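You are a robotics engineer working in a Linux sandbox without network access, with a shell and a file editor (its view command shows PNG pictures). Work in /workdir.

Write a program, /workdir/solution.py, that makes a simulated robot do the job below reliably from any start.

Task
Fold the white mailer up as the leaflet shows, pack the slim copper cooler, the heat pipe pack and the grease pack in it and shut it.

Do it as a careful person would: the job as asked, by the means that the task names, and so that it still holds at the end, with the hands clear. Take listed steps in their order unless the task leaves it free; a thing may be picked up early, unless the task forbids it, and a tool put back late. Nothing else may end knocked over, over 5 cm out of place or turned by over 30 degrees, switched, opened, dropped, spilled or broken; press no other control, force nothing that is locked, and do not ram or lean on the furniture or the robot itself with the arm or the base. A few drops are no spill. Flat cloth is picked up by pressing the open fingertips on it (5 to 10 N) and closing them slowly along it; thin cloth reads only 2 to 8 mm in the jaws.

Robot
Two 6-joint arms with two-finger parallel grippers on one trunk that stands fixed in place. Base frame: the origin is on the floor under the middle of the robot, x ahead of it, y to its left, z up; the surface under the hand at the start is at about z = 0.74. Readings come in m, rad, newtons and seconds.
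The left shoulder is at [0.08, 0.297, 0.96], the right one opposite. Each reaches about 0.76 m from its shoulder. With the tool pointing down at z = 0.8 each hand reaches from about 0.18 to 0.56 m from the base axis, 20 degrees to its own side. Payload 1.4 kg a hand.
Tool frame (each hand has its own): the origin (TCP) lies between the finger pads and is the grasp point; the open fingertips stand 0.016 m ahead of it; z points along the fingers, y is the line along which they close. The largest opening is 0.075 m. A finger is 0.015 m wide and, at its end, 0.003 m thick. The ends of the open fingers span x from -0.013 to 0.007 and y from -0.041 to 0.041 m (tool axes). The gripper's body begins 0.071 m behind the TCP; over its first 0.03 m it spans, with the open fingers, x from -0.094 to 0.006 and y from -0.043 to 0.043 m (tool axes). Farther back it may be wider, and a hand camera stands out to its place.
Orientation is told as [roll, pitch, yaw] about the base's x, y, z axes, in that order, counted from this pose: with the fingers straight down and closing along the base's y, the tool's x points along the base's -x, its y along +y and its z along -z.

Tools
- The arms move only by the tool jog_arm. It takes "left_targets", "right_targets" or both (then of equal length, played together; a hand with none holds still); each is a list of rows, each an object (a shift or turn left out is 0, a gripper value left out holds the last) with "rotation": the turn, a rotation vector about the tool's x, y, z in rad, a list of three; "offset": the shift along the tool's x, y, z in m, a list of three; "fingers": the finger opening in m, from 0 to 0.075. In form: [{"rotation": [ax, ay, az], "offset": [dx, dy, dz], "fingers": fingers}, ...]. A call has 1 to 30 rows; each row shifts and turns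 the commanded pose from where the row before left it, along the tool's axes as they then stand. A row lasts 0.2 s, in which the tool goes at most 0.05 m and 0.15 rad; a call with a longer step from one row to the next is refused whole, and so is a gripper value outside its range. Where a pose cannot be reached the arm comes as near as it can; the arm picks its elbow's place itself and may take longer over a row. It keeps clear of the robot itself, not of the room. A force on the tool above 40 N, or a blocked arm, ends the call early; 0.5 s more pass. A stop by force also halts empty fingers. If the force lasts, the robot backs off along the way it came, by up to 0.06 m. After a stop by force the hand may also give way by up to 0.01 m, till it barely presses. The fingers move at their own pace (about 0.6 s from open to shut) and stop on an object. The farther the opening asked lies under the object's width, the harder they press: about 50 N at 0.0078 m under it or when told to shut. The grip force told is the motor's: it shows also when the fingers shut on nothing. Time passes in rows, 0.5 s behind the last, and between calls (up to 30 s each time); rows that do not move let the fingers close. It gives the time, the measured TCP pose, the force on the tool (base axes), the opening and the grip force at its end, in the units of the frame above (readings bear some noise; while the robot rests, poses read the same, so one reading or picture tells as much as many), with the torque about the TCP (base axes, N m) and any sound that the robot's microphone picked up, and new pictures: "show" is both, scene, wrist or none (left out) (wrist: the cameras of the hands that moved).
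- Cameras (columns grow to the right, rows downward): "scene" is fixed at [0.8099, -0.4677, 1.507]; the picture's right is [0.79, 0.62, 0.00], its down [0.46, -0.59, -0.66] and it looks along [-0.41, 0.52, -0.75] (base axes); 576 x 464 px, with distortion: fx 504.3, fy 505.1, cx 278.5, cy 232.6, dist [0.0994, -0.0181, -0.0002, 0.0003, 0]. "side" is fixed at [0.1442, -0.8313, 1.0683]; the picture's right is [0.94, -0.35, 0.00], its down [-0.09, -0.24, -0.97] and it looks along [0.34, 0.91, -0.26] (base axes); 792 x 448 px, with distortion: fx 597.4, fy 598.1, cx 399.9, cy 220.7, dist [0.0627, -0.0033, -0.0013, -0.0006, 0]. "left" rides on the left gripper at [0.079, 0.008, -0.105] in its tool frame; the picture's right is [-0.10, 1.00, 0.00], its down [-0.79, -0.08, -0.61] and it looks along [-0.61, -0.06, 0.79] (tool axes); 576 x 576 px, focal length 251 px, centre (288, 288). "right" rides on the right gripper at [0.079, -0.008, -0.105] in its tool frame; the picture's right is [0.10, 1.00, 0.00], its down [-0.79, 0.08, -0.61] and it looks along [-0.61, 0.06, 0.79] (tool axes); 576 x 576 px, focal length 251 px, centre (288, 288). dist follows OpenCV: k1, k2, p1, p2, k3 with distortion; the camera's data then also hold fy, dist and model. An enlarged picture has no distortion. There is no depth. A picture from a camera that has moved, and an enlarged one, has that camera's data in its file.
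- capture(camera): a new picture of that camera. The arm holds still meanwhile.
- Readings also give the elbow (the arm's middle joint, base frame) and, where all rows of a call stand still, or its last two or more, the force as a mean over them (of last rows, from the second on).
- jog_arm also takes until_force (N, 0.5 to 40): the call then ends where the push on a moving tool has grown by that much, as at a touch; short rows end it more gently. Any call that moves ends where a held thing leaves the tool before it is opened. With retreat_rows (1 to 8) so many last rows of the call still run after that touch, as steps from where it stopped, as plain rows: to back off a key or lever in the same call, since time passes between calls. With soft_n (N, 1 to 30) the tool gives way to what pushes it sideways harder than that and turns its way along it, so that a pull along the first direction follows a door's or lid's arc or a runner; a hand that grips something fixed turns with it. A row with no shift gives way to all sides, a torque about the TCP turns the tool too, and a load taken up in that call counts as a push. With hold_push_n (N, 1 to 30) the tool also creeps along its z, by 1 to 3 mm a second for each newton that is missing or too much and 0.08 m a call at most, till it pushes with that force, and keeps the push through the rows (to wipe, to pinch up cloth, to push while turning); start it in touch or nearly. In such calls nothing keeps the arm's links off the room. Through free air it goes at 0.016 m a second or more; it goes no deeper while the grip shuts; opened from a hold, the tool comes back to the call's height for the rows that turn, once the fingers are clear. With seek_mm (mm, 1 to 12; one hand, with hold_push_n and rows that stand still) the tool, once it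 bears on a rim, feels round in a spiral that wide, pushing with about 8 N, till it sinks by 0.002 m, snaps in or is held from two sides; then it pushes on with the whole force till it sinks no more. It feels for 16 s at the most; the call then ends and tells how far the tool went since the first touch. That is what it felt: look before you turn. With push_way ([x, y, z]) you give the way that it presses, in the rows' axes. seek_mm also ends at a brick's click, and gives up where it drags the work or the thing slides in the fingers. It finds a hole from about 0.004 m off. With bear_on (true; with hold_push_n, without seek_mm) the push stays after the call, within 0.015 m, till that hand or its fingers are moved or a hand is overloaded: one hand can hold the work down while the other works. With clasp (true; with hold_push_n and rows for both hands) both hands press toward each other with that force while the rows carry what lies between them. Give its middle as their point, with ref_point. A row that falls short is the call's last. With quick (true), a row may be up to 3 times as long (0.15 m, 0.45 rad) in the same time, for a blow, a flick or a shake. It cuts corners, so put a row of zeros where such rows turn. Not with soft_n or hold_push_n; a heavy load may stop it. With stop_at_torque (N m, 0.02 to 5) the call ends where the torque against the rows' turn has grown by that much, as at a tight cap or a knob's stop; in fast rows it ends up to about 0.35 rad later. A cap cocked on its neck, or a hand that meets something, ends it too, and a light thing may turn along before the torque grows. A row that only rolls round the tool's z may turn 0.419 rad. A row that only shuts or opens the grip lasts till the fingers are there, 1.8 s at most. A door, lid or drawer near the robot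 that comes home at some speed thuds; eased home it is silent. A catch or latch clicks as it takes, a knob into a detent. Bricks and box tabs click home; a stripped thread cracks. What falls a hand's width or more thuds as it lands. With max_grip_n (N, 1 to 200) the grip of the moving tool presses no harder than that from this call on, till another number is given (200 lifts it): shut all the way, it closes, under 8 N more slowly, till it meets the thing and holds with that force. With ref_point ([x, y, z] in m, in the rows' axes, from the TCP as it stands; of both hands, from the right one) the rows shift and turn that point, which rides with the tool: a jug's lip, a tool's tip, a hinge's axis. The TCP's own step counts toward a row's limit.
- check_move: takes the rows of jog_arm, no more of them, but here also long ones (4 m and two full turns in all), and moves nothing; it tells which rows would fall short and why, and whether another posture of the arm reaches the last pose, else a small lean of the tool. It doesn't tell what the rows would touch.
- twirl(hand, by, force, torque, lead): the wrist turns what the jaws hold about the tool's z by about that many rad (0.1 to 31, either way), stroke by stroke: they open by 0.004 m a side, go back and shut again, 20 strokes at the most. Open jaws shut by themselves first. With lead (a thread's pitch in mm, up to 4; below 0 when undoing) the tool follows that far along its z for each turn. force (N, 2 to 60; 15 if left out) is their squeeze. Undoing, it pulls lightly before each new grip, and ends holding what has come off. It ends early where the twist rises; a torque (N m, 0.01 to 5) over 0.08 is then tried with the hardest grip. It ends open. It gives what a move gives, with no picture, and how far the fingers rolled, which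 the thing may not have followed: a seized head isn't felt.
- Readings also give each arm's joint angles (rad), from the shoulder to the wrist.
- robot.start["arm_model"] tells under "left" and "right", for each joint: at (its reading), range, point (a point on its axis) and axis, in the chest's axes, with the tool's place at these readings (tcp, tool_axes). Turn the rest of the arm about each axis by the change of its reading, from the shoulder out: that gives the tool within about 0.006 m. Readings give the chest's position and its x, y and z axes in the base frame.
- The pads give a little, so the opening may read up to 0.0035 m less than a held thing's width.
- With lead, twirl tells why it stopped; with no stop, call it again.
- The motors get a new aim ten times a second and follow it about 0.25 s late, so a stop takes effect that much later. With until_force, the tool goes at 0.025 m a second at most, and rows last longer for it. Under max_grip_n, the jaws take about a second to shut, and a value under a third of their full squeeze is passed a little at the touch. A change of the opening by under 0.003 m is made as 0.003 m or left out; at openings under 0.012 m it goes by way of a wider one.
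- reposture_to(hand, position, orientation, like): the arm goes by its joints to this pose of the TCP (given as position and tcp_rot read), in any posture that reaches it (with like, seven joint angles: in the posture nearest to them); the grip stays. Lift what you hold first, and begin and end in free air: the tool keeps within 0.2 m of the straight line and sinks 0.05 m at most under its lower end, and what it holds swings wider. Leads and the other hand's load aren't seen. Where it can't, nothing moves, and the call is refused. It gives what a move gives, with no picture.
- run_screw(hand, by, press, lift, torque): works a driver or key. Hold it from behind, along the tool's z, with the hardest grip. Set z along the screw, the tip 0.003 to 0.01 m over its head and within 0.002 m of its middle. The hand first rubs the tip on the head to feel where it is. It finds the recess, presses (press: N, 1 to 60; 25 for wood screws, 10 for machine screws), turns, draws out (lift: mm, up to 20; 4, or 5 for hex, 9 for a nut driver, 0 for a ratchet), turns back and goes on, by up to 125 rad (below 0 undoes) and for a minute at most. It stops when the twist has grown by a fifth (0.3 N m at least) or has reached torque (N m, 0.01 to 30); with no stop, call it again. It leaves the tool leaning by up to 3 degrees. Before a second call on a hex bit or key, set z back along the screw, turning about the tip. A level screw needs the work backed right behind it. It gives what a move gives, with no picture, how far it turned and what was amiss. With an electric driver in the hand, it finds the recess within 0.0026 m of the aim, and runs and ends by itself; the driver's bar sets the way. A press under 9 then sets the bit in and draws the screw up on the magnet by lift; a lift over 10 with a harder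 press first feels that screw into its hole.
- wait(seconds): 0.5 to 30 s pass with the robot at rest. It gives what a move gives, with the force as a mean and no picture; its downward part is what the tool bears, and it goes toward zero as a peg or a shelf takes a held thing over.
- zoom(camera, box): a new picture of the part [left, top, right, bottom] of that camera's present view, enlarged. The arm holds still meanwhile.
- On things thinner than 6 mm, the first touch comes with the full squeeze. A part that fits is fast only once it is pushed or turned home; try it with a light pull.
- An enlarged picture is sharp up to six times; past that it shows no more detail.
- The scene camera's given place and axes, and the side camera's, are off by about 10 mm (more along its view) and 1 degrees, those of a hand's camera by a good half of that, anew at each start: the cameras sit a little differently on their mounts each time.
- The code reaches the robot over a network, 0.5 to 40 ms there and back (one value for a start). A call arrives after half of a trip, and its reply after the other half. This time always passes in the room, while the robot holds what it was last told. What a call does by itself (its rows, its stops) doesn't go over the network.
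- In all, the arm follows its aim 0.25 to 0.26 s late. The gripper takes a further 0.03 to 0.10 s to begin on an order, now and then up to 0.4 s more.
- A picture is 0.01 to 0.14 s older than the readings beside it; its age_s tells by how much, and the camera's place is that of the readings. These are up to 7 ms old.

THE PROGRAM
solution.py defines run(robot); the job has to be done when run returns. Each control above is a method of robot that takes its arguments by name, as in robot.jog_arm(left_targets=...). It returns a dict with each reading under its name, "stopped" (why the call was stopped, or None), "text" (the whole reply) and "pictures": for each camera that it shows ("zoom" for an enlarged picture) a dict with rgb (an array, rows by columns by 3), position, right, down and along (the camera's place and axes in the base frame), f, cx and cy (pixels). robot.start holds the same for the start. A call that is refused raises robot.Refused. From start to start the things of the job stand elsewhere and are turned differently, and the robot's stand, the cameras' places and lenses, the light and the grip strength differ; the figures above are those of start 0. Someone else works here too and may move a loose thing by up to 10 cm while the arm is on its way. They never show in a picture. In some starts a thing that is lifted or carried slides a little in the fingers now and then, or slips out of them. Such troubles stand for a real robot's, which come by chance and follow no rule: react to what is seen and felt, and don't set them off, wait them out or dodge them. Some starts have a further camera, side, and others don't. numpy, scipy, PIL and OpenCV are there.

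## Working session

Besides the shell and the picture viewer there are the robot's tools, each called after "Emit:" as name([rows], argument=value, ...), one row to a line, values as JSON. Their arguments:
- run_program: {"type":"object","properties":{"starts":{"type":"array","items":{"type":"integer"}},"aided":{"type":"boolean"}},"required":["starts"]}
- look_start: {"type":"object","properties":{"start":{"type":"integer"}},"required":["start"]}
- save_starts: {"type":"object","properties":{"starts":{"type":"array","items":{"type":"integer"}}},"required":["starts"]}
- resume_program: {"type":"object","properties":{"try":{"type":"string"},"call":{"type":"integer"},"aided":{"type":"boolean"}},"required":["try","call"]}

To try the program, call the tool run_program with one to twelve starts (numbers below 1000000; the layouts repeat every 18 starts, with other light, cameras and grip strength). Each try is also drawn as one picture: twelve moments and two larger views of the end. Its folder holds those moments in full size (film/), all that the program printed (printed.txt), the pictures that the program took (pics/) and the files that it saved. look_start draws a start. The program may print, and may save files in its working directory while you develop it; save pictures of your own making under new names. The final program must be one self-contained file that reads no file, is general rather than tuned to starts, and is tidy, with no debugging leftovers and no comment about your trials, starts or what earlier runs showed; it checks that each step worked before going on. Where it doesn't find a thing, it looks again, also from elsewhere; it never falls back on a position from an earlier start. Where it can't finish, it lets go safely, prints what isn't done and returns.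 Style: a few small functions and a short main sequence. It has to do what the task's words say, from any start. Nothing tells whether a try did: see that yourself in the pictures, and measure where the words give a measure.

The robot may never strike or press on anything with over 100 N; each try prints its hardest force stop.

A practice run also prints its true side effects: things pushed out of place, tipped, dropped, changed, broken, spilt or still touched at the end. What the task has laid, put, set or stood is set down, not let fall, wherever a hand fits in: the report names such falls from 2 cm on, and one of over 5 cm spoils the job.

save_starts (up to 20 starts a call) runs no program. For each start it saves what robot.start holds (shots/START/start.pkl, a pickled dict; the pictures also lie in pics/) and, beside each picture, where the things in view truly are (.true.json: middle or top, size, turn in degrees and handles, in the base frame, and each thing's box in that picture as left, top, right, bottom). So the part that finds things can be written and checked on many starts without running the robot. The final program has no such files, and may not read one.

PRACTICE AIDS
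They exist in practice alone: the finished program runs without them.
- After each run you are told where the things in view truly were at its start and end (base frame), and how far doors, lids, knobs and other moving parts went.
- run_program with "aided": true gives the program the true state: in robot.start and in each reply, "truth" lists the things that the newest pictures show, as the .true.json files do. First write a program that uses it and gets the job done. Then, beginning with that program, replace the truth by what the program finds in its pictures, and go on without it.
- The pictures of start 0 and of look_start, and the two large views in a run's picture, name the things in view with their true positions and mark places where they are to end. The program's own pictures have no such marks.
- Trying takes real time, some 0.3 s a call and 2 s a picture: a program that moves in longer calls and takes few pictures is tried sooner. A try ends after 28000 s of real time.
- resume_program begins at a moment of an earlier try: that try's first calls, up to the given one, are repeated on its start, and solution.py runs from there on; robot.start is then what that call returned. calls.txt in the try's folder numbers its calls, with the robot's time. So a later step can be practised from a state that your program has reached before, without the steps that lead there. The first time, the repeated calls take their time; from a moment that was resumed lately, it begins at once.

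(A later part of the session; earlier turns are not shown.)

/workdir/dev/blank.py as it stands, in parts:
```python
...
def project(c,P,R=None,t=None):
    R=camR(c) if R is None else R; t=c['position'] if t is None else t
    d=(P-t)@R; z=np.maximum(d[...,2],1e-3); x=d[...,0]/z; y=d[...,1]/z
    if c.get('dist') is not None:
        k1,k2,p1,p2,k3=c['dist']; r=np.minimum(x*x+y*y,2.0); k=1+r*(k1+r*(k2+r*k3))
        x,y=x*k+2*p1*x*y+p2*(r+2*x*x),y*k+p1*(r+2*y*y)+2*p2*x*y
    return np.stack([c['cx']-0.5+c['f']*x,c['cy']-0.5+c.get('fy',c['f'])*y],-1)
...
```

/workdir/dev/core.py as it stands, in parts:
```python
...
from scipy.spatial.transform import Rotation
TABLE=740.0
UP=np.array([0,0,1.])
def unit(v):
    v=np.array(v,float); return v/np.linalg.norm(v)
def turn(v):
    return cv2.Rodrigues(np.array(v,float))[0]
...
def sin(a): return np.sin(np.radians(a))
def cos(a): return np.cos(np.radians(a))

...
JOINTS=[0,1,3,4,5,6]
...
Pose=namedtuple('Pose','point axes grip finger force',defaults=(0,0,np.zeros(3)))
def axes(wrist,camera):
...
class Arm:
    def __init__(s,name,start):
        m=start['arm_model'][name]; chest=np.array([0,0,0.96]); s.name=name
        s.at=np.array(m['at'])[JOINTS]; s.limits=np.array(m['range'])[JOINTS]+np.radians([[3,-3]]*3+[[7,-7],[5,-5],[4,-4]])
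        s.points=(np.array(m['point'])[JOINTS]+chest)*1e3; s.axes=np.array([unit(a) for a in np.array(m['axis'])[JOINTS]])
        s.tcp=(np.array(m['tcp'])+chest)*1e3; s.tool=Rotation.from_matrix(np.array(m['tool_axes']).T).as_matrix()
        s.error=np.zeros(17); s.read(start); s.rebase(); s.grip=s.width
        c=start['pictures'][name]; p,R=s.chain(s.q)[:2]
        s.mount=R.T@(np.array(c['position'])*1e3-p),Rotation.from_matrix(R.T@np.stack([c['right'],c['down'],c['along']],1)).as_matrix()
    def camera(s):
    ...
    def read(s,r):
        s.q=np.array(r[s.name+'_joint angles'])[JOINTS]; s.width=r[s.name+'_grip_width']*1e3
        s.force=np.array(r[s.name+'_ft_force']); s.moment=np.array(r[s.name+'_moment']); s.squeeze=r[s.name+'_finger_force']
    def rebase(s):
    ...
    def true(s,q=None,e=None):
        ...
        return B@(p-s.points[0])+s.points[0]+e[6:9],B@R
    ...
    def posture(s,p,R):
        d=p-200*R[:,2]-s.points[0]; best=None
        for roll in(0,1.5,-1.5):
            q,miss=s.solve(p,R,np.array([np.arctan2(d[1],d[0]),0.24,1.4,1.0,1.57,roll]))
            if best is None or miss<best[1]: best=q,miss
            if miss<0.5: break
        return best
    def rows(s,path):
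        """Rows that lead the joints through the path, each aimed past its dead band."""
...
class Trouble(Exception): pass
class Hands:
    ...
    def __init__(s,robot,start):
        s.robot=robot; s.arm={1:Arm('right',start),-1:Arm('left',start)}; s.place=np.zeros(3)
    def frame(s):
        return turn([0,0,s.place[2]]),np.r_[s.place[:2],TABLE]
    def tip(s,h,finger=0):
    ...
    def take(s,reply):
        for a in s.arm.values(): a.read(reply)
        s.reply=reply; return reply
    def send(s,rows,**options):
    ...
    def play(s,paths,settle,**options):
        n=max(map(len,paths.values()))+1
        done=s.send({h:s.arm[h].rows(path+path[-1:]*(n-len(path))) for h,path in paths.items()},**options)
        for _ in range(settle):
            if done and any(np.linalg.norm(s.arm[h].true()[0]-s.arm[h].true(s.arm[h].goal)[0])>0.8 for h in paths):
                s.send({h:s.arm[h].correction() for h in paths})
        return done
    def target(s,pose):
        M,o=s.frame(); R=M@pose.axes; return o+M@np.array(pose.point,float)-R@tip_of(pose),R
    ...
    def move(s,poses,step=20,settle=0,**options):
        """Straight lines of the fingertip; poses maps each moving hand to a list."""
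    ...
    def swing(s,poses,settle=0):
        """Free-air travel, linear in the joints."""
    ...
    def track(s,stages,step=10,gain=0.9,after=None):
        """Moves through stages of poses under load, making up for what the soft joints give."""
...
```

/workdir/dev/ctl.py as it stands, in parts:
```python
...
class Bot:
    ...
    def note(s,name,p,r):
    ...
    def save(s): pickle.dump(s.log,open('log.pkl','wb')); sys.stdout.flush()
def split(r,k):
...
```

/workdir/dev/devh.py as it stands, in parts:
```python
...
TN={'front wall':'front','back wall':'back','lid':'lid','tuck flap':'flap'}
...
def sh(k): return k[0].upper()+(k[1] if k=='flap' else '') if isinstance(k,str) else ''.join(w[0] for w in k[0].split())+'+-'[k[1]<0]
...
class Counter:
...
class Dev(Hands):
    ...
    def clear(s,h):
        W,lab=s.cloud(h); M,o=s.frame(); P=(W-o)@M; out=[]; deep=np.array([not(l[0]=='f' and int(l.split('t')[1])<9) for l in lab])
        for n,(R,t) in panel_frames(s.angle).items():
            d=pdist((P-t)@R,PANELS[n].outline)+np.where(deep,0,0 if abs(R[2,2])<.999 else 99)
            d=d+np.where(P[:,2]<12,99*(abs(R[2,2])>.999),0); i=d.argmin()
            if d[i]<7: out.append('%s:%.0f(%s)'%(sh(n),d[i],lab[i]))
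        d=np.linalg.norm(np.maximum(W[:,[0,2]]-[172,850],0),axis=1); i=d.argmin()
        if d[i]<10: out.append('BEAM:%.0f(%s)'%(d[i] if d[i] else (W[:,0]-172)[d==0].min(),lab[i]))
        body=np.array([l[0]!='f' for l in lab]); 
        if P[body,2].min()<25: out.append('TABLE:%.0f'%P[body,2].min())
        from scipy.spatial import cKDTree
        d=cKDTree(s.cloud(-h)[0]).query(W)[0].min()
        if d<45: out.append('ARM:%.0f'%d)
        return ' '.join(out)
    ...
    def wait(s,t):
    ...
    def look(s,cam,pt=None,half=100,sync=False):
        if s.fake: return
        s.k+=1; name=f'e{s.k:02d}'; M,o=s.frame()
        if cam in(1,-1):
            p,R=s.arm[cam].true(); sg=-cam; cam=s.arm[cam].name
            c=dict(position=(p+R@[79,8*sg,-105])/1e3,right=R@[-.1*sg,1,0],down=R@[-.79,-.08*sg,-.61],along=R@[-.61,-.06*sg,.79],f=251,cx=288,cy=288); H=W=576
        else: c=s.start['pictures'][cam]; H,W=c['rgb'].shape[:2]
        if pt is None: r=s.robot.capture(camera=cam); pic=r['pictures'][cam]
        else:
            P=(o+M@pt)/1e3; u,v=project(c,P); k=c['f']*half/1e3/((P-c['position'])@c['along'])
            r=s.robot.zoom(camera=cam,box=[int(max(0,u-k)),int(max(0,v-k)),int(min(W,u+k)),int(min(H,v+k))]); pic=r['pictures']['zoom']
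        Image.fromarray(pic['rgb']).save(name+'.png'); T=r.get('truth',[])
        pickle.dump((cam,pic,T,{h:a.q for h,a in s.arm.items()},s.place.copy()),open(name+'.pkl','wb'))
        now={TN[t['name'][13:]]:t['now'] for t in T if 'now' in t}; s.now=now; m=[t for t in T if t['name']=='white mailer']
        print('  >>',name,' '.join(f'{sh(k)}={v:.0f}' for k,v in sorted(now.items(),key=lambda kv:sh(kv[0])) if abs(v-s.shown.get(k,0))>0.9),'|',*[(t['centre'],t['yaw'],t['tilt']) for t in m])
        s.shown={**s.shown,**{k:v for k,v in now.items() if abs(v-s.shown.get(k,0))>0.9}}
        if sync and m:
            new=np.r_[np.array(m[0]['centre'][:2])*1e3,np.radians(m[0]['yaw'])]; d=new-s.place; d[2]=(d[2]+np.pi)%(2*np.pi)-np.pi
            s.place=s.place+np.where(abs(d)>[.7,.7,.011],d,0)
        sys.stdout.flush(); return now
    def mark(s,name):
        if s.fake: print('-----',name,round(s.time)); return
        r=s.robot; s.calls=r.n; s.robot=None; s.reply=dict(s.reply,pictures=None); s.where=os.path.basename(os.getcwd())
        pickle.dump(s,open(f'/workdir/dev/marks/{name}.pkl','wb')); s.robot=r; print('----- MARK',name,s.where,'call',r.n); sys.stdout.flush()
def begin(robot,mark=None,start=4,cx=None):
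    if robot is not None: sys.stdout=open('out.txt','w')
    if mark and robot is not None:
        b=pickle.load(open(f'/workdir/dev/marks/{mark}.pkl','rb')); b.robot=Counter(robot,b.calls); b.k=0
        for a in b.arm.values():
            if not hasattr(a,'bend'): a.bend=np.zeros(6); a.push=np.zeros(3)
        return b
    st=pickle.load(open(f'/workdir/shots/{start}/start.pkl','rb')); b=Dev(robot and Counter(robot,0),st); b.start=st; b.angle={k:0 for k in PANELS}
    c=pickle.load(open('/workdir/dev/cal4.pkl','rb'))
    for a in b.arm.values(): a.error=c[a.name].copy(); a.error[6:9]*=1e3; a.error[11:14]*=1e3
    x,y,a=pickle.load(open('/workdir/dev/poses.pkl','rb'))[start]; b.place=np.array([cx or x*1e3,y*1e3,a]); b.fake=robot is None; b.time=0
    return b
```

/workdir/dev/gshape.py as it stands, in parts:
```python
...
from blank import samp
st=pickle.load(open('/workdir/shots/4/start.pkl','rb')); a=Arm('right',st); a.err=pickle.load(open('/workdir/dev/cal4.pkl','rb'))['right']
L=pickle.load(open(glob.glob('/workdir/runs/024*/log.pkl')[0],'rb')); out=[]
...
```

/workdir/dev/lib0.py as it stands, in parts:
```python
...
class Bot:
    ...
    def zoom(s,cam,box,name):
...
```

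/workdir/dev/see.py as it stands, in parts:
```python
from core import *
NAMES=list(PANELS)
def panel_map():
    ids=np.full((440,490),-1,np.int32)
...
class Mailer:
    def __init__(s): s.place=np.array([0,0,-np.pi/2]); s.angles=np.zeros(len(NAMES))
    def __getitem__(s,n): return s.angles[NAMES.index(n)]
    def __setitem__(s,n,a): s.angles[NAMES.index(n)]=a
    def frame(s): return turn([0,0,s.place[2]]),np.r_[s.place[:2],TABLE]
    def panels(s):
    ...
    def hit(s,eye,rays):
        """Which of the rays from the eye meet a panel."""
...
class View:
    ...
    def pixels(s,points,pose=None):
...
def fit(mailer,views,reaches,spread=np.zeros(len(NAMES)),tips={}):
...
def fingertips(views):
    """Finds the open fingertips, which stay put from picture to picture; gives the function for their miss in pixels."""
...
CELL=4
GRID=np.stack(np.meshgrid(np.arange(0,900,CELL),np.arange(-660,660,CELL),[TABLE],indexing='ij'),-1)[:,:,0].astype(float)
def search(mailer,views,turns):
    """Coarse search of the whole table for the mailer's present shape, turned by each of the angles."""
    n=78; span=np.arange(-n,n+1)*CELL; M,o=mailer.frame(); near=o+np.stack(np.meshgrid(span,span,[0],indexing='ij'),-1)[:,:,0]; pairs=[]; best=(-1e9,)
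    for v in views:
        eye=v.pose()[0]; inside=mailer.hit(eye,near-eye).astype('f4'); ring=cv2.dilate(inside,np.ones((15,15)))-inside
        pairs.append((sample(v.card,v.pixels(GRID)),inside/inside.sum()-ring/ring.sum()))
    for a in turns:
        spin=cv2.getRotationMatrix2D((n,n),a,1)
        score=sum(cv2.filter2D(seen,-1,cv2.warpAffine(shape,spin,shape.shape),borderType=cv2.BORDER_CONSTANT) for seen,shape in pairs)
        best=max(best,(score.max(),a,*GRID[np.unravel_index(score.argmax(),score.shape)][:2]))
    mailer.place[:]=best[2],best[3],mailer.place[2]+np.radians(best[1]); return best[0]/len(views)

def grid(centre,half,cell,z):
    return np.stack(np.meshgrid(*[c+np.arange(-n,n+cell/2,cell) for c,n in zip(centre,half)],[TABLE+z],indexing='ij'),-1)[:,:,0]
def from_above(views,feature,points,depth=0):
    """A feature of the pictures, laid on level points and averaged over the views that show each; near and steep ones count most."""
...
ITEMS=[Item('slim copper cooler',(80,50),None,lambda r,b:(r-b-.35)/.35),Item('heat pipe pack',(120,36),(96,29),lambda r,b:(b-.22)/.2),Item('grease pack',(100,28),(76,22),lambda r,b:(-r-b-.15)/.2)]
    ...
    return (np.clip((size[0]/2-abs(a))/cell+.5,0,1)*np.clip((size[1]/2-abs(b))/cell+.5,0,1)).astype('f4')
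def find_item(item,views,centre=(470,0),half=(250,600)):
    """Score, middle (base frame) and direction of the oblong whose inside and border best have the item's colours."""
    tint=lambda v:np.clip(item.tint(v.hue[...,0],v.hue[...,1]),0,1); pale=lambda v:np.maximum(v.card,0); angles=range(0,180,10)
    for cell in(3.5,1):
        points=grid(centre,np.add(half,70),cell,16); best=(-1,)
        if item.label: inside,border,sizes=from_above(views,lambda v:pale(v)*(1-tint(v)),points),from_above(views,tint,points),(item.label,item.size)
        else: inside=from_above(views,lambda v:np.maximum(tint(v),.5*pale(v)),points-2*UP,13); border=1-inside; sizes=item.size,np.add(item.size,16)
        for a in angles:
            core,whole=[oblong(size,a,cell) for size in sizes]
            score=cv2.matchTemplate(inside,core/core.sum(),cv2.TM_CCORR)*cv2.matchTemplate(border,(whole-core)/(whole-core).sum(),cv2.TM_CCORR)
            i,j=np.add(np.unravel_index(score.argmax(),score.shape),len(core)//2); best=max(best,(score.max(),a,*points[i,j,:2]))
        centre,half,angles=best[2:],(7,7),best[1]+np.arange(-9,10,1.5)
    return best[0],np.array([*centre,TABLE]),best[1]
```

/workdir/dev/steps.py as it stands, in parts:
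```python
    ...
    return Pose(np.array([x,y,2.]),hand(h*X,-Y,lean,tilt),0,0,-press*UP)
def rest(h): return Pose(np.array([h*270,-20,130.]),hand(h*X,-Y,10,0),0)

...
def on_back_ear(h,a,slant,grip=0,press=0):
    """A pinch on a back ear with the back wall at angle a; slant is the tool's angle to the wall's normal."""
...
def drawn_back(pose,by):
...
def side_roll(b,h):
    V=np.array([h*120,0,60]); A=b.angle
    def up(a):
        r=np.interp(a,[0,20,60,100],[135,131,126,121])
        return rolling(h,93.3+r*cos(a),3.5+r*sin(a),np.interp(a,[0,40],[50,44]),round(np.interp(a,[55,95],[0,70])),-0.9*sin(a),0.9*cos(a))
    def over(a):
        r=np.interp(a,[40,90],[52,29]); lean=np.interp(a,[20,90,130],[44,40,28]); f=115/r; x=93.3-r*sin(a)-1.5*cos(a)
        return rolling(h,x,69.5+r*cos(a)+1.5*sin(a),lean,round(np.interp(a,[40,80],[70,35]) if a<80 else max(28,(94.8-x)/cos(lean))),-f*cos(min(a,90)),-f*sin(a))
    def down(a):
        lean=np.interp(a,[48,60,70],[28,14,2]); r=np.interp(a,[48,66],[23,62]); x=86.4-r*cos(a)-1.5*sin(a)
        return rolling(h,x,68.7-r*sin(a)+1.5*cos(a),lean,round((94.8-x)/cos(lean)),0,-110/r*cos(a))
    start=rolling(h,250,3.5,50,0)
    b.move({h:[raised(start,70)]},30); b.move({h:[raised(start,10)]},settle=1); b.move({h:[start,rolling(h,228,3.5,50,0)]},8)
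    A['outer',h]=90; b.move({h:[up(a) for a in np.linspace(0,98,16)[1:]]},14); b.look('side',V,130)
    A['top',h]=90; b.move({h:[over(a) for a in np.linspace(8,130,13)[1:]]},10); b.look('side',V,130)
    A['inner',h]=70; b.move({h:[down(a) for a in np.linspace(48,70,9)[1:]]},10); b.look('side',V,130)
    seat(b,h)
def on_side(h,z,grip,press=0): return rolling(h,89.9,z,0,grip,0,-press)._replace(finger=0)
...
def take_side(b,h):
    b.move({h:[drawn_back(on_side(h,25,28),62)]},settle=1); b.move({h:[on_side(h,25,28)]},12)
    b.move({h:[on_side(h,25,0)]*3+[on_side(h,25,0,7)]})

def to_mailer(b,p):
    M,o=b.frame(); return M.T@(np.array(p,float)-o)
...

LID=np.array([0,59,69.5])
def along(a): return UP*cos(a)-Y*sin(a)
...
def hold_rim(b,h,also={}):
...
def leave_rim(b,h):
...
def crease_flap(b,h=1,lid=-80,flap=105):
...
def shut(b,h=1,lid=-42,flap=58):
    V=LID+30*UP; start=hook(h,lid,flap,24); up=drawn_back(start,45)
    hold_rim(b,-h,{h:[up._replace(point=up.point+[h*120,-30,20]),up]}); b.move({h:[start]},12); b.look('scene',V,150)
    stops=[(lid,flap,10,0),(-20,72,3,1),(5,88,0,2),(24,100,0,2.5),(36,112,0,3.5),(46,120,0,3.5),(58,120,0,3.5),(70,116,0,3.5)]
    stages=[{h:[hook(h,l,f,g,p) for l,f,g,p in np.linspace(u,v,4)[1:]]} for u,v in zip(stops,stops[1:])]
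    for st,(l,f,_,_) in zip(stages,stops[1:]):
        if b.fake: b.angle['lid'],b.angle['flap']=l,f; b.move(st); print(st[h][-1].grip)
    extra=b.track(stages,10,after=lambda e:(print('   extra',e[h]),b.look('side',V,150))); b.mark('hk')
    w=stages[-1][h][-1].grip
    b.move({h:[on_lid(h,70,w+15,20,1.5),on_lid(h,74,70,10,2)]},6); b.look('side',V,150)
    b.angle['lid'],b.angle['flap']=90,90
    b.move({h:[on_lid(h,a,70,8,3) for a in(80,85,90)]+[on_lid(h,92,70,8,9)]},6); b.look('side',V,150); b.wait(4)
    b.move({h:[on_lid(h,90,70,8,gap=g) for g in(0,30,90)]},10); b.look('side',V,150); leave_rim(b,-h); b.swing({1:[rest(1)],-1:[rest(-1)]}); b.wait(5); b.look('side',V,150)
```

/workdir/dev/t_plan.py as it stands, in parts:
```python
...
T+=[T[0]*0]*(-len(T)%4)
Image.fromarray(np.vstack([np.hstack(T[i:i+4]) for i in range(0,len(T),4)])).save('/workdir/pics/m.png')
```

View /workdir/start0/pics/000_side.png

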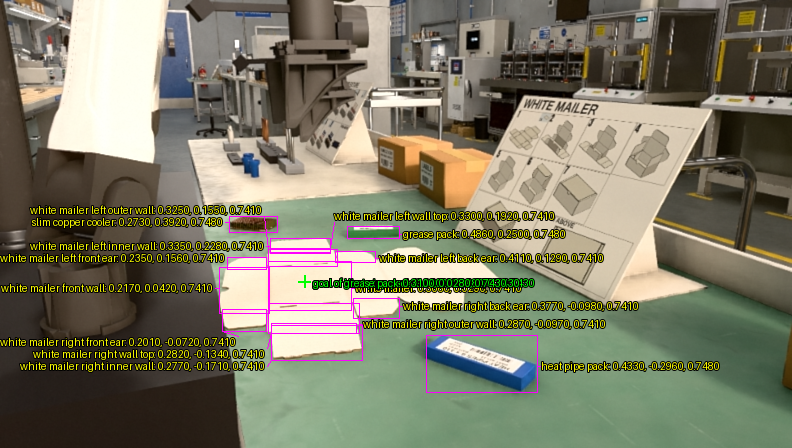

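```bash
cd /workdir/dev; python - <<'E'
import re
c=open('core.py').read()
c=c.replace("TABLE=740.0\nUP=np.array([0,0,1.])","X,Y,UP=np.eye(3)\nHANDS=(1,-1)\nFROM_BASE=np.array([-Y,X,UP])\ndef from_base(p): return np.array(p)@FROM_BASE.T*1e3-740*UP")
c=c.replace("s.points=(np.array(m['point'])[JOINTS]+chest)*1e3; s.axes=np.array([unit(a) for a in np.array(m['axis'])[JOINTS]])","s.points=from_base(np.array(m['point'])[JOINTS]+chest); s.axes=np.array([FROM_BASE@unit(a) for a in np.array(m['axis'])[JOINTS]])")
c=c.replace("s.tcp=(np.array(m['tcp'])+chest)*1e3; s.tool=Rotation","s.tcp=from_base(m['tcp']+chest); s.tool=FROM_BASE@Rotation")
c=c.replace("R.T@(np.array(c['position'])*1e3-p),Rotation.from_matrix(R.T@np.stack","R.T@(from_base(c['position'])-p),Rotation.from_matrix(R.T@FROM_BASE@np.stack")
c=c.replace("s.force=np.array(r[s.name+'_ft_force']); s.moment=np.array(r[s.name+'_moment'])","s.force=FROM_BASE@r[s.name+'_ft_force']; s.moment=FROM_BASE@r[s.name+'_moment']")
c=c.replace("np.arctan2(d[1],d[0])","np.arctan2(-d[0],d[1])").replace("np.r_[s.place[:2],TABLE]","np.r_[s.place[:2],0]")
c=c.replace("""        n=max(map(len,paths.values()))+1
        done=s.send({h:s.arm[h].rows(path+path[-1:]*(n-len(path))) for h,path in paths.items()},**options)
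        for _ in range(settle):
            if done and any(""","""        n=max(map(len,paths.values()))+1; paths={h:path+path[-1:]*(n-len(path)) for h,path in paths.items()}
        while not s.send({h:s.arm[h].rows(path) for h,path in paths.items()},**options):
            if 'left the tool' not in s.reply['stopped']: raise Trouble(s.reply['stopped'])
            done=np.argmin(sum(np.linalg.norm([q-s.arm[h].q for q,_,_ in path],axis=1) for h,path in paths.items()))
            paths={h:path[min(done+1,len(path)-1):] for h,path in paths.items()}
        for _ in range(settle):
            if any(""").replace("        return done\n","")
c=c.replace("s.reply=reply; return reply","s.reply=reply; s.heard+=str(reply.get('heard') or ''); return reply").replace("s.place=np.zeros(3)\n    def frame","s.place=np.zeros(3); s.heard=''\n    def wait(s,seconds):\n        s.take(s.robot.wait(seconds=seconds))\n    def frame")
open('core.py','w').write(c)
c=open('see.py').read()
c=c.replace("np.array([0,0,-np.pi/2])","np.array([0,400,0.])").replace("np.r_[s.place[:2],TABLE]","np.r_[s.place[:2],0]").replace("np.arange(0,900,CELL),np.arange(-660,660,CELL),[TABLE]","np.arange(-660,660,CELL),np.arange(0,900,CELL),[0]")
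c=c.replace("[TABLE+z]","[z]").replace("centre=(470,0),half=(250,600)","centre=(0,470),half=(600,250)").replace("return best[0],np.array([*centre,TABLE]),best[1]","return best[0],np.array([*centre,np.radians(best[1])])")
c=c.replace("mailer.place[2]+np.radians(best[1])","wrapped(mailer.place[2]+np.radians(best[1]))").replace("CELL=4","def wrapped(a):\n    return (a+np.pi)%(2*np.pi)-np.pi\nCELL=4")
open('see.py','w').write(c)
E
cat > plan.py <<'E'
from see import *
def posed(points,place):
    return points@turn([0,0,place[2]]).T+[*place[:2],0]
def item_outline(item,place):
    box=[(a,b,0) for a in np.linspace(-.5,.5,13) for b in(-.5,0,.5)]
    return posed(np.array(box)*[*item.size,0],place)
def gap(a,b):
    return np.linalg.norm(a[:,None,:2]-b[:,:2],axis=2).min()
def cells(points):
    return np.clip(np.round((points[...,:2]-GRID[0,0,:2])/CELL).astype(int),0,np.array(GRID.shape[:2])-1)
class Table:
    """The table's near edge, and the room between its side edges and the things that stand on it."""
    def __init__(s,views,mailer,found):
        card=from_above(views,lambda v:v.card,GRID); eye=1e5*UP
        loose=cv2.dilate(mailer.hit(eye,GRID-eye).astype('u1'),np.ones((5,5)))
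        for item,place in found.items(): cv2.polylines(loose,[cells(item_outline(item,place))[:,::-1].astype(np.int32)],True,1,16)
        strip=(loose==0)&(abs(GRID[...,0])<330)
        s.edge=GRID[0,np.argmax(((card<-.6)&strip).sum(0)>.65*strip.sum(0)),1]-CELL
        blocked=cv2.morphologyEx(((card>0)&(loose==0)&(GRID[...,1]>s.edge+70)).astype('u1'),cv2.MORPH_OPEN,np.ones((9,9)))
        s.free=cv2.distanceTransform(1-blocked,cv2.DIST_L2,5)*CELL
    def room(s,points):
        return s.free[tuple(cells(points).T)].min()
    def working_place(s):
        def cost(y):
            return abs(y-364)+9*(max(0,s.edge+76-y)+max(0,8-s.room(posed(EDGE_POINT,[0,y,0])))+max(0,14-abs(y-126-s.edge)))
        return np.array([0.,min(range(334,402,2),key=cost),0])
MIDDLE=np.array([0,45.,0])
def about(middle,angle):
    return np.r_[(middle-posed(MIDDLE,[0,0,angle]))[:2],angle]
def between(a,b,t):
    """The blank's place part way from a to b, turning about its middle."""
    return about(posed(MIDDLE,a)*(1-t)+posed(MIDDLE,b)*t,a[2]+t*wrapped(b[2]-a[2]))
def travel(a,b):
    return np.linalg.norm(posed(EDGE_POINT,a)-posed(EDGE_POINT,b),axis=1).max()
def sweep(stops):
    return np.vstack([posed(EDGE_POINT,between(a,b,t)) for a,b in zip(stops,stops[1:]) for t in np.linspace(0,1,2+int(travel(a,b)/12))[1:]])
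def route(table,start,goal):
    """The places that the blank passes: it is turned at a spot where that keeps it off the leaflet."""
    if abs(wrapped(start[2]))<.15: return [start,goal]
    for back in range(0,70,5):
        spot=posed(MIDDLE,goal)-back*Y; turning=[about(spot,start[2]),about(spot,0)]
        if table.room(sweep(turning))>30 or spot[1]<table.edge+90: break
    direct=[start,turning[1]]
    return (direct if table.room(sweep(direct))>30 else [start]+turning)+[goal]
E
cat > job.py <<'E'
from plan import *
from itertools import permutations
def hand(out,camera,lean,tilt=0):
    """Tool axes: jaws across a crease, wrist tipped by tilt to the camera's side and then by lean outward."""
    return turn(np.radians(lean)*np.cross(UP,out))@axes(UP*cos(tilt)+camera*sin(tilt),camera)
def raised(pose,z):
    return pose._replace(point=np.r_[pose.point[:2],z],force=np.zeros(3))
def look_pose(h,x,y,z,lean,tilt,roll):
    return Pose(np.array([h*x,y,z]),hand(h*X,-Y,lean,tilt)@turn([0,0,-h*np.radians(roll)]),75)
WIDE_LOOKS=[(130,290,250,0,0,0),(150,400,245,0,25,0),(380,420,230,10,25,0),(380,290,240,10,5,0)]
NEAR_LOOKS=[(240,350,100,0,0,0),(220,400,130,-15,15,0),(100,450,110,5,40,0),(150,400,90,40,10,0),(120,300,100,50,-10,0),(150,290,110,15,12,80),(130,390,150,25,25,90),(120,400,180,25,10,-40)]
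CHECK_LOOKS=[(125,320,200,0,5,0),(200,350,150,25,10,85)]
HULL=np.array([[85,0,-108],[-75,35,-80],[-75,-35,-80],[-44,0,-150],[-44,0,-220],[-15,30,-30],[-15,-30,-30]]); HULL_RADIUS=np.array([30,25,25,35,45,22,22])
class Job(Hands):
    def __init__(s,robot,start):
        super().__init__(robot,start); s.mailer=Mailer(); s.items={}; s.table=None
    def in_table_frame(s): s.place=np.zeros(3)
    def in_mailer_frame(s): s.place=s.mailer.place
    def look(s,hands=HANDS):
        s.wait(.5); return [View(s.arm[h],s.robot.capture(camera=s.arm[h].name)['pictures'][s.arm[h].name]) for h in hands]
    def here(s,h):
        return Pose(s.tip(h),s.frame()[0].T@s.arm[h].true()[1],s.arm[h].grip)
    def tour(s,looks,hands=HANDS):
        frame=s.place; s.in_table_frame(); views=[]; low={h:[raised(s.here(h),105)] for h in hands if s.tip(h)[2]<90}
        if low: s.move(low,30)
        for look in looks: s.swing({h:[look_pose(h,*look)] for h in hands}); views+=s.look(hands)
        s.place=frame; return views
    def can_take(s,h,pose):
        """Whether the arm reaches the pose with the gripper clear of the robot's beam, the leaflet and what stands of the mailer."""
        p,R=s.target(pose); hull=HULL@R.T+p; Q,t=[a[EDGE_PANEL] for a in s.mailer.panels()]; card=np.einsum('nij,nj->ni',Q,EDGE_POINT)+t
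        room=np.min([np.linalg.norm(np.maximum(hull[:,1:]-[172,110],0),axis=1),s.table.free[tuple(cells(hull).T)]+hull[:,2]/3,np.linalg.norm(hull[:,None]-card,axis=2).min(1)],0)
        return (room>HULL_RADIUS).all() and s.arm[h].posture(p,R)[1]<.5
def agreement(misses):
    return np.array([(abs(m)<1.5).mean() if len(m)>10 else 0 for m in misses])
def survey(b):
    """Finds the flat blank, and from its outline how the arms and their cameras truly stand."""
    for attempt in range(3):
        views=b.tour(WIDE_LOOKS+NEAR_LOOKS); wide=views[:8]; score=search(b.mailer,wide,range(0,360,6))
        tips={a:fingertips([v for v in views if v.arm is a]) for a in b.arm.values()}
        fit(b.mailer,wide,(40,30,20,10),tips=tips); share=agreement(fit(b.mailer,views,(30,20,12,7,4,3),tips=tips)[0])
        print('survey',round(score,2),b.mailer.place*[1,1,57.3],np.sort(share)[:5]*100,np.median(share)); b.note('survey',views)
        if score>.5 and np.percentile(share,20)>.7: break
    else: raise Trouble('the mailer was not found')
    for item in ITEMS: score,b.items[item]=find_item(item,wide); print('  ',item.name,round(score*100),b.items[item]*[1,1,57.3])
    b.table=Table(wide,b.mailer,b.items); print('   edge',b.table.edge)
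def locate_blank(b):
    views=b.tour(WIDE_LOOKS[:1]); score=search(b.mailer,views,range(0,360,6)); share=agreement(fit(b.mailer,views,(20,12,7,4))[0])
    print('blank',round(score,2),b.mailer.place*[1,1,57.3],share*100); b.note('blank',views)
def pressing(b,h,point):
    inward=(b.arm[h].points[0]-point)*[1,1,0]; lean=np.interp(np.linalg.norm(inward),[380,580],[5,38]); inward=unit(inward)
    return Pose(point,axes(UP*cos(lean)+inward*sin(lean),turn(h*1.05*UP)@inward))
def stroke(b,tracks,press):
    """Presses the shut fingertips on the first point of each track and draws what lies under them along it."""
    poses={h:[pressing(b,h,p) for p in track] for h,track in tracks.items()}
    b.swing({h:[raised(p[0],70)] for h,p in poses.items()}); b.move({h:[raised(p[0],p[0].point[2]+7)] for h,p in poses.items()},settle=1)
    b.move({h:[p[0],p[0]._replace(force=-press*UP)] for h,p in poses.items()},8)
    b.move({h:[v._replace(force=press*(.5*unit(v.point-u.point+1e-6)-UP)) for u,v in zip(p,p[1:])] for h,p in poses.items()},8)
    ends={h:p[-1]._replace(point=np.r_[b.tip(h)[:2],p[-1].point[2]]) for h,p in poses.items()}; print('   stroke',*[(p[0].point,p[-1].point,ends[h].point-p[-1].point) for h,p in poses.items()])
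    b.move({h:[p._replace(force=-press*UP),p,raised(p,60)] for h,p in ends.items()},15)
PRESS_POINTS=[np.array([s*x,y,2.]) for s in HANDS for x,y in((205,0),(130,0),(115,-88),(115,88),(50,-92),(50,0),(55,130),(105,182),(50,200),(35,265))]
def press_tracks(b,places):
    """The widest pair of points on the blank that the two hands can follow through these places."""
    tracks=[np.array([posed(p,place) for place in places]) for p in PRESS_POINTS]
    tracks=[t for t in tracks if t[:,1].min()>max(b.table.edge+20,250)]
    usable={h:[t for t in tracks if (h*t[:,0]).min()>-70 and all(b.can_take(h,pressing(b,h,p)) for p in(t[0],t[-1],t[0]+70*UP,t[-1]+60*UP))] for h in HANDS}
    pairs=[(np.linalg.norm(r[0]-l[0])-.3*abs(r[:,1].mean()-380)-.3*abs(l[:,1].mean()-380),{1:r,-1:l}) for r in usable[1] for l in usable[-1] if (r-l)[:,0].min()>120 and np.linalg.norm(r[0]-l[0])>225]
    return max(pairs,key=lambda p:p[0])[1] if pairs else None
def drag_blank(b,goal):
    for n in range(24):
        now=b.mailer.place.copy()
        if (abs(np.r_[(now-goal)[:2],wrapped(now[2])])<np.array([12,4,.035])*max(1,n/12)).all(): return
        aim=next(p for p in route(b.table,now,goal)[1:] if travel(now,p)>25 or p is goal)
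        for length in(150,90,50):
            share=min(1.2,length/travel(now,aim)); tracks=press_tracks(b,[between(now,aim,t) for t in np.linspace(0,share,6)])
            if tracks: break
        else: raise Trouble('the mailer is out of reach')
        print('  aim',between(now,aim,share)*[1,1,57.3]); stroke(b,tracks,8); locate_blank(b)
    raise Trouble('the mailer would not slide into place')

def holding(place,lean,grip,z=0):
    u=turn([0,0,place[2]])@X; return Pose(np.r_[place[:2],3+lean/12+z],axes(UP*cos(lean)+u*sin(lean),u),grip)
def both_ways(place): return place,place+[0,0,np.pi]
def grasp(b,item,place):
    for lean in(20,30,12,38,45):
        for h in sorted(HANDS,key=lambda h:-h*place[0]):
            for p in both_ways(place):
                pose=holding(p,lean,min(75,item.size[1]+24))
                if h*place[0]>-60 and all(b.can_take(h,q) for q in(pose,raised(pose,80),pose._replace(point=pose.point+8*Y))): return h,lean,pose
def rest(h): return Pose(np.array([h*270,340,150.]),hand(h*X,-Y,10,0),0)
def seek(b,item):
    """Looks the whole table over for the item."""
    score,b.items[item]=find_item(item,b.tour(WIDE_LOOKS)); print('  seek',item.name,round(score*100),b.items[item]*[1,1,57.3])
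def pick(b,item):
    """Takes the item up; gives the hand and its lean."""
    for attempt in range(8):
        place=b.items[item]; plan=grasp(b,item,place)
        if not plan:
            h=1 if place[0]>0 else -1; top=np.r_[place[:2],15]; way=np.array([h*340,430,15])-top
            b.swing({-h:[rest(-h)]}); stroke(b,{h:[top+way*t*min(1,90/np.linalg.norm(way)) for t in(0,.1,.5,1)]},5); seek(b,item); continue
        h,lean,pose=plan
        if np.linalg.norm(b.tip(h)[:2]-pose.point[:2])>25 or b.tip(h)[2]>60:
            b.tour([]); b.swing({h:[raised(pose,110)],-h:[rest(-h)]})
        b.move({h:[raised(pose,30)]},settle=1); views=b.look([h]); score,seen=find_item(item,views,place[:2],(110,110)); b.note('pick',views)
        print('  pick',item.name,h,lean,round(score*100),seen*[1,1,57.3],(seen-place)*[1,1,57.3])
        if score<.25: seek(b,item); continue
        b.items[item]=seen
        if np.linalg.norm((seen-place)[:2])>5 or abs(wrapped(2*(seen-place)[2]))>.2: continue
        pose=pose._replace(point=np.r_[seen[:2],pose.point[2]]); b.move({h:[pose]},10,settle=1); shut=pose._replace(grip=0)
        b.move({h:[shut]*6},max_grip_n=12); print('   width',b.arm[h].width)
        if holds(b,h,item): b.move({h:[raised(shut,80)]})
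        if holds(b,h,item): return h,lean
        b.move({h:[b.here(h)._replace(grip=75)]*3+[raised(pose,80)._replace(grip=75)]},max_grip_n=200); seek(b,item)
    raise Trouble(f'the {item.name} could not be picked up')
def holds(b,h,item):
    return abs(b.arm[h].width-item.size[1]+1)<4
def set_down(b,h,item,pose,height):
    """Lowers the item onto the pose and lets go; tells whether it was still held."""
    z=pose.point[2]; b.track([{h:[raised(pose,u)]} for u in(height-10,z+25,z+8)],12); held=holds(b,h,item)
    if held: b.move({h:[raised(pose,z-4)]},12)
    free=pose._replace(grip=item.size[1]+12); b.move({h:[free]*3*held+[raised(free,height)]},25,max_grip_n=200); return held
def clear_way(b,goal):
    """Sets aside the items that the blank would run into, or that lie where the hands will work."""
    swept=sweep(route(b.table,b.mailer.place,goal))[::3]; start,end=posed(EDGE_POINT,b.mailer.place),posed(EDGE_POINT,goal)
    def in_the_way(item):
        outline=item_outline(item,b.items[item]); return gap(outline,swept)<min(25,gap(outline,start)-3) or gap(outline,end)<40
    def spot_for(item,h,lean):
        for x,y,a in[(x,y,a) for x in(400,440,480,360) for y in(430,480,380,530,330) for a in(-90,-60,-120)]:
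            place=np.array([h*x,y,np.radians(a)]); outline=item_outline(item,place); pose=holding(place,lean,0)
            others=[swept]+[item_outline(*other) for other in b.items.items() if other[0]!=item]
            if min(gap(outline,o) for o in others)>55 and b.table.room(outline)>40 and outline[:,1].min()>b.table.edge+30 and b.can_take(h,pose) and b.can_take(h,raised(pose,80)): return place,pose
        raise Trouble(f'no room to set the {item.name} aside')
    for item in ITEMS:
        for attempt in range(3):
            if in_the_way(item):
                h,lean=pick(b,item); place,pose=spot_for(item,h,lean); print('  park',item.name,place*[1,1,57.3])
                b.swing({h:[raised(pose,70)]}); b.items[item]=place
                if not set_down(b,h,item,pose,70): seek(b,item)
def pack(b,item,level):
    b.in_table_frame(); h,lean=pick(b,item); b.in_mailer_frame()
    put=holding(np.array([0,0,np.pi*(h<0)]),lean,0,3+16*level); gate=put._replace(point=np.array([h*220,-10,125]))
    b.swing({h:[gate]}); b.move({h:[raised(put,110)]},30); held=set_down(b,h,item,put,110); b.move({h:[gate._replace(grip=b.arm[h].grip)]},30); print('  packed',held)
def inspect(b,hands=HANDS):
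    views=b.tour(CHECK_LOOKS,hands); before=b.mailer.place.copy()
    share=agreement(fit(b.mailer,views,(14,9,6,4,3),np.where(b.mailer.angles!=0,6,.7)*(np.arange(len(NAMES))>0))[0])
    print('inspect',(b.mailer.place-before)*[1,1,57.3],share*100); b.note('inspect',views)
E
python - <<'E'
c=open('/workdir/dev/old/steps.py').read()
import re
c=c.replace("from core import *\nX,Y=np.array([1.,0,0]),np.array([0,1.,0])\n","from job import *\n")
c=re.sub(r'def hand\(out.*?\n.*?\n.*?\n','',c,1); c=re.sub(r'def raised.*?\n.*?\n','',c,1)
c=c.replace("def rest(h): return Pose(np.array([h*270,-20,130.]),hand(h*X,-Y,10,0),0)","def aside(h): return Pose(np.array([h*270,-20,130.]),hand(h*X,-Y,10,0),0)").replace("rest(","aside(")
c=c[:c.index('def to_mailer')]+c[c.index('LID=np.array'):]
c=re.sub(r"b\.look\('(side|scene)',[^;\n]*?,True\)","b.spy()",c); c=re.sub(r"b\.look\('(side|scene)',[^;\n]*?,\d+\)","b.spy()",c)
c=c.replace('b.angle','b.mailer')
open('/workdir/dev/steps.py','w').write(c)
E
grep -n "spy\|V=" steps.py | cut -c1-60 | wc -l; grep -n "look" steps.py
```

```text
33<stdin>:4: DeprecationWarning: 'count' is passed as positional argument
```

```bash
cd /workdir/dev; cat > dv.py <<'E'
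import sys,pickle,os,glob,io,traceback
from steps import *
import devh
from devh import TN,sh,Counter
from PIL import Image
def true_place(T):
    m=[t for t in T if t['name']=='white mailer']
    return np.array([-m[0]['centre'][1]*1e3,m[0]['centre'][0]*1e3,wrapped(np.radians(m[0]['yaw']+90))]) if m else None
def true_angles(T): return {TN[t['name'][13:]]:t['now'] for t in T if 'now' in t}
class Dev(Job):
    fake=False; k=0; verbose=False; shown={}; spying=False; truth=[]; time=0; offset=None
    cloud=devh.Dev.cloud
    angle=property(lambda s:s.mailer)
    def move(s,poses,*a,**k): Job.move(s,poses,*a,**k); s.report(poses)
    def swing(s,poses,*a,**k): Job.swing(s,poses,*a,**k); s.report(poses)
    report=devh.Dev.report
    def clear(s,h):
        return devh.Dev.clear(s,h)
    def take(s,r):
        if r.get('heard'): print('   SOUND',r['heard'])
        return Job.take(s,r)
    def play(s,paths,settle,**o):
        if not s.fake: return Job.play(s,paths,settle,**o)
        for h,p in paths.items():
            a=s.arm[h]; a.q=a.goal=a.aim=p[-1][0]; a.grip=a.width=p[-1][2]
    def wait(s,t):
        if not s.fake: Job.wait(s,t)
    def look(s,hands=HANDS):
        s.wait(.5); out=[]
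        for h in hands:
            r=s.robot.capture(camera=s.arm[h].name); v=View(s.arm[h],r['pictures'][s.arm[h].name]); v.log=(h,v.q,r['pictures'][s.arm[h].name],r.get('truth',[])); out.append(v)
        return out
    def note(s,label,views):
        s.k+=1; T=[t for v in views for t in v.log[3]]; A=true_angles(T); p=true_place(T)
        L=[(h,q,dict(pic,rgb=cv2.imencode('.png',pic['rgb'])[1]),T) for h,q,pic,T in(v.log for v in views)]
        pickle.dump((L,{h:a.error.copy() for h,a in s.arm.items()},s.mailer.place.copy(),s.mailer.angles.copy(),dict(s.items.items() and {k.name:v for k,v in s.items.items()})),open(f'n{s.k:02d}_{label}.pkl','wb'))
        if p is not None and label!='pick': print(f'  >> n{s.k:02d} t={s.reply["clock"]:.0f} place-true',(s.mailer.place-p)*[1,1,57.3],' '.join(f'{sh(k)}={v:.0f}/{s.mailer[k]:.0f}' for k,v in sorted(A.items(),key=lambda kv:sh(kv[0])) if abs(v-s.shown.get(k,0))>1.5 or abs(v-s.mailer[k])>3)); s.shown={**s.shown,**A}
        sys.stdout.flush()
    def spy(s,cam='scene',pt=np.array([0,0,40]),half=170):
        if s.fake or not s.spying: return
        s.k+=1; M,o=s.mailer.frame(); c=s.robot.start['pictures'].get(cam) or s.start['pictures'][cam]; H,W=c['rgb'].shape[:2]
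        P=((o+M@pt+740*UP)/1e3)@FROM_BASE; u,v=devh.project(c,P); k=c['f']*half/1e3/((P-c['position'])@c['along'])
        r=s.robot.zoom(camera=cam,box=[int(max(0,u-k)),int(max(0,v-k)),int(min(W,u+k)),int(min(H,v+k))]); Image.fromarray(r['pictures']['zoom']['rgb']).save(f'e{s.k:02d}.png')
        T=r.get('truth',[]); A=true_angles(T); p=true_place(T)
        print(f'  >> e{s.k:02d}',' '.join(f'{sh(k)}={v:.0f}' for k,v in sorted(A.items(),key=lambda kv:sh(kv[0])) if abs(v-s.shown.get(k,0))>0.9),'|',p*[1,1,57.3] if p is not None else ''); s.shown={**s.shown,**{k:v for k,v in A.items() if abs(v-s.shown.get(k,0))>0.9}}; sys.stdout.flush()
    def mark(s,name):
        if s.fake: return
        r=s.robot; s.calls=r.n; s.robot=None; s.reply=dict(s.reply,pictures=None); s.where=os.path.basename(os.getcwd()); items=s.items; s.items={k.name:v for k,v in items.items()}; s.stage=name
        pickle.dump(s,open(f'mark_{name}.pkl','wb')); s.robot=r; s.items=items; print('----- MARK',name,'call',r.n,'t',round(s.reply['clock'])); sys.stdout.flush()
def begin(robot,mark=None):
    sys.stdout=open('out.txt','w')
    if mark:
        run,name=mark.split(':'); b=pickle.load(open(glob.glob(f'/workdir/runs/{run}*/mark_{name}.pkl')[0],'rb')); b.robot=Counter(robot,b.calls); b.k=0
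        b.items={it:b.items[it.name] for it in ITEMS if it.name in b.items}; pickle.dump(b.start,open('start.pkl','wb')); return b
    b=Dev(Counter(robot,0),robot.start); b.start={k:v for k,v in robot.start.items()}; b.stage=None; pickle.dump(b.start,open('start.pkl','wb')); return b
def fake(y=364,x=0,a=0):
    st=pickle.load(open('/workdir/shots/4/start.pkl','rb')); b=Dev(None,st); b.fake=b.verbose=True; b.mailer.place[:]=x,y,np.radians(a); b.in_mailer_frame(); return b
def go(b,stages,last=None):
    names=[n for n,_ in stages]
    try:
        for n,f in stages[names.index(b.stage)+1 if b.stage else 0:]:
            f(b); b.mark(n)
            if n==last: break
    except Exception: print(traceback.format_exc()[-900:])
    sys.stdout.flush()
def load(path):
    start=pickle.load(open(os.path.dirname(path)+'/start.pkl','rb')); L,err,place,angles,items=pickle.load(open(path,'rb')); arms={1:Arm('right',start),-1:Arm('left',start)}; views=[]; m=Mailer(); m.place[:]=place; m.angles[:]=angles
    for h,q,pic,T in L: arms[h].q=q; arms[h].error[:]=err[h]; views.append(View(arms[h],dict(pic,rgb=cv2.imdecode(pic['rgb'],1)))); views[-1].truth=T
    return m,views,items
def draw(views,m=None,name='/workdir/pics/m.png',cols=4,w=400):
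    T=[]
    for v in views:
        im=np.clip(v.rgb*.85,0,255).astype('u1').copy()
        if hasattr(v,'model'): m=v.model
        if m:
            R,t=[a[EDGE_PANEL] for a in m.panels()]
            for p in v.pixels(np.einsum('nij,nj->ni',R,EDGE_POINT+1.5*UP)+t):
                if abs(p).max()<2000: cv2.circle(im,tuple(np.round(p).astype(int).tolist()),1,(255,0,0),-1)
            v.outline(m,4)
            for p in v.debug[1]: cv2.circle(im,tuple(np.round(p).astype(int).tolist()),2,(0,0,255),-1)
        T.append(cv2.resize(im,(w,w),interpolation=cv2.INTER_AREA))
    T+=[T[0]*0]*(-len(T)%cols); Image.fromarray(np.vstack([np.hstack(T[i:i+cols]) for i in range(0,len(T),cols)])).save(name)
E
sed -i 's/W\[:,\[0,2\]\]-\[172,850\]/W[:,[1,2]]-[172,110]/; s/(W\[:,0\]-172)/(W[:,1]-172)/' devh.py
cat > main.py <<'E'
from steps import *
def arrange(b):
    goal=b.table.working_place(); print('goal',goal); clear_way(b,goal); b.mark('parked'); drag_blank(b,goal)
def resurvey(b):
    survey(b); b.in_mailer_frame()
def right_side(b):
    b.move({1:[raised(drawn_back(on_back_ear(1,60,20,26),50),110)]}); inspect(b,[1]); side_roll(b,1)
def left_side(b):
    take_side(b,1); held=on_back_ear(-1,86,44,26); b.move({-1:[held]*3+[drawn_back(held,70)]}); inspect(b,[-1]); side_roll(b,-1)
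    b.move({1:[on_side(1,25,0)]+[on_side(1,25,26)]*2+[drawn_back(on_side(1,25,26),85)]}); inspect(b)
def flap(b):
    hold_rim(b,1); crease_flap(b,-1); leave_rim(b,1); inspect(b)
def then(f,*a): return lambda b:(f(b,*a),inspect(b))
STAGES=[('survey',survey),('drag',arrange),('cal',resurvey),('be1',then(back_ear,1)),('be2',then(back_ear,-1)),('sl1',then(side_lift,1)),('sl2',then(side_lift,-1)),('fw',then(front_wall)),('fe1',then(front_ear,1)),('fe2',then(front_ear,-1)),
 ('bw',back_wall),('r1',right_side),('r2',left_side),('w1',then(wing,1)),('w2',then(wing,-1)),('cf',flap)]+[(f'p{k}',lambda b,k=k:pack(b,ITEMS[k],k)) for k in range(3)]+[('pk',inspect),('shut',lambda b:shut(b,1,b.mailer['lid'],b.mailer['flap'])),('end',inspect)]
E
python - <<'E'
c=open('steps.py').read()
c=c.replace("top=38,hold=4); b.spy(); b.mark('fp')","top=38,hold=4); inspect(b)").replace("also={-h:[aside(-h)]}); b.spy()\n    R=hand","also={-h:[aside(-h)]}); inspect(b)\n    R=hand").replace("; b.mark('hk')","")
c=c.replace("b.move({h:[raised(start,70)]},30); b.move({h:[raised(start,10)]},settle=1)","b.swing({h:[raised(start,70)]}); b.move({h:[raised(start,10)]},settle=1)")
c=c.replace("    b.move({h:[drawn_back(on_side(h,25,28),62)]},settle=1)","    b.move({h:[drawn_back(on_side(h,25,28),62)]},settle=1)")
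open('steps.py','w').write(c)
E
grep -n "inspect" steps.py | cut -c1-80
cat > ../solution.py <<'E'
import sys; sys.path.insert(0,'/workdir/dev')
from dv import *
from main import STAGES
def run(robot):
    b=begin(robot); go(b,STAGES,'cal')
E
python -c "import sys; sys.path.insert(0,'..'); import solution"
```

```text
49:    prise(b,1,'front',H,-Y,X,67.5,also={-1:[aside(-1)]},top=38,hold=4); inspe
68:    prise(b,h,('back ear',h),H,h*X,-Y,52.7,tilt=15,also={-h:[aside(-h)]}); in
```

Emit:
run_program(starts=[4], aided=true)

```text
start 4: the program ran to its end; ended at 145 s after 186 calls; force stops 0; side effects: none; picture: runs/073_start4/film.png
truly, at the start (base frame, m): white mailer middle [0.359, 0.013, 0.741], turned -90.0 degrees; slim copper cooler middle [0.464, 0.322, 0.748], turned 128.0 degrees; white mailer inside top [0.363, 0.013, 0.743], turned -90.0 degrees; heat pipe pack middle [0.448, -0.297, 0.748], turned -32.0 degrees; grease pack middle [0.633, 0.233, 0.748], turned -173.0 degrees; white mailer right outer wall middle [0.358, -0.115, 0.741], turned to -0.0 degrees (shut 90.0, open 0.0); white mailer right front ear middle [0.269, -0.101, 0.741], turned to -0.0 degrees (shut 90.0, open 0.0); white mailer right wall top middle [0.358, -0.152, 0.741], turned to 0.0 degrees (shut 90.0, open 0.0); white mailer right inner wall middle [0.358, -0.189, 0.741], turned to 0.0 degrees (shut 90.0, open 0.0); white mailer right back ear middle [0.448, -0.103, 0.741], turned to 0.0 degrees (shut 90.0, open 0.0); white mailer front wall middle [0.269, 0.014, 0.741], turned to 0.0 degrees (shut 90.0, open 0.0); white mailer back wall middle [0.45, 0.012, 0.741], turned to -0.0 degrees (shut 90.0, open 0.0); white mailer right lid wing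 middle [0.538, -0.096, 0.741], turned to 0.0 degrees (shut 90.0, open 0.0); white mailer left front ear middle [0.271, 0.129, 0.741], turned to -0.0 degrees (shut 90.0, open 0.0); white mailer lid middle [0.539, 0.011, 0.741], turned to -0.0 degrees (shut 90.0, open 0.0); white mailer left outer wall middle [0.361, 0.14, 0.741], turned to -0.0 degrees (shut 90.0, open 0.0)
truly, at the end (base frame, m): white mailer middle [0.376, 0.0, 0.742], turned -90.0 degrees; slim copper cooler middle [0.464, 0.322, 0.748], turned 128.0 degrees; white mailer inside top [0.38, 0.0, 0.743], turned -90.0 degrees; heat pipe pack middle [0.441, -0.4, 0.748], turned 0.0 degrees; grease pack middle [0.633, 0.233, 0.748], turned -173.0 degrees; white mailer right outer wall middle [0.376, -0.128, 0.742], turned to -0.0 degrees (shut 90.0, open 0.0); white mailer left outer wall middle [0.376, 0.127, 0.742], turned to -0.0 degrees (shut 90.0, open 0.0); white mailer right wall top middle [0.375, -0.165, 0.742], turned to -0.0 degrees (shut 90.0, open 0.0); white mailer left wall top middle [0.376, 0.165, 0.742], turned to -0.0 degrees (shut 90.0, open 0.0); white mailer right back ear middle [0.465, -0.116, 0.742], turned to 0.0 degrees (shut 90.0, open 0.0); white mailer left back ear middle [0.465, 0.115, 0.742], turned to 0.0 degrees (shut 90.0, open 0.0); white mailer right inner wall middle [0.375, -0.202, 0.742], turned to 0.0 degrees (shut 90.0, open 0.0); white mailer left inner wall middle [0.376, 0.201, 0.742], turned to 0.0 degrees (shut 90.0, open 0.0); white mailer left front ear middle [0.287, 0.115, 0.742], turned to 0.0 degrees (shut 90.0, open 0.0); white mailer right front ear middle [0.286, -0.115, 0.742], turned to 0.0 degrees (shut 90.0, open 0.0); white mailer back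 wall middle [0.466, 0.0, 0.742], turned to -0.0 degrees (shut 90.0, open 0.0)
truly, parts that move: white mailer right outer wall turns from 90 (shut) to 0 (open) degrees: -0 at the start, -0 to -0 on the way, -0 at the end; white mailer right front ear turns from 90 (shut) to 0 (open) degrees: -0 at the start, -0 to -0 on the way, 0 at the end; white mailer right wall top turns from 90 (shut) to 0 (open) degrees: 0 at the start, 0 to 0 on the way, -0 at the end; white mailer right inner wall turns from 90 (shut) to 0 (open) degrees: 0 at the start, 0 to 0 on the way, 0 at the end; white mailer right back ear turns from 90 (shut) to 0 (open) degrees: 0 at the start, 0 to 0 on the way, 0 at the end; white mailer front wall turns from 90 (shut) to 0 (open) degrees: 0 at the start, 0 to 0 on the way, 0 at the end; white mailer back wall turns from 90 (shut) to 0 (open) degrees: -0 at the start, -0 to -0 on the way, -0 at the end; white mailer right lid wing turns from 90 (shut) to 0 (open) degrees: 0 at the start, 0 to 0 on the way, 0 at the end
```

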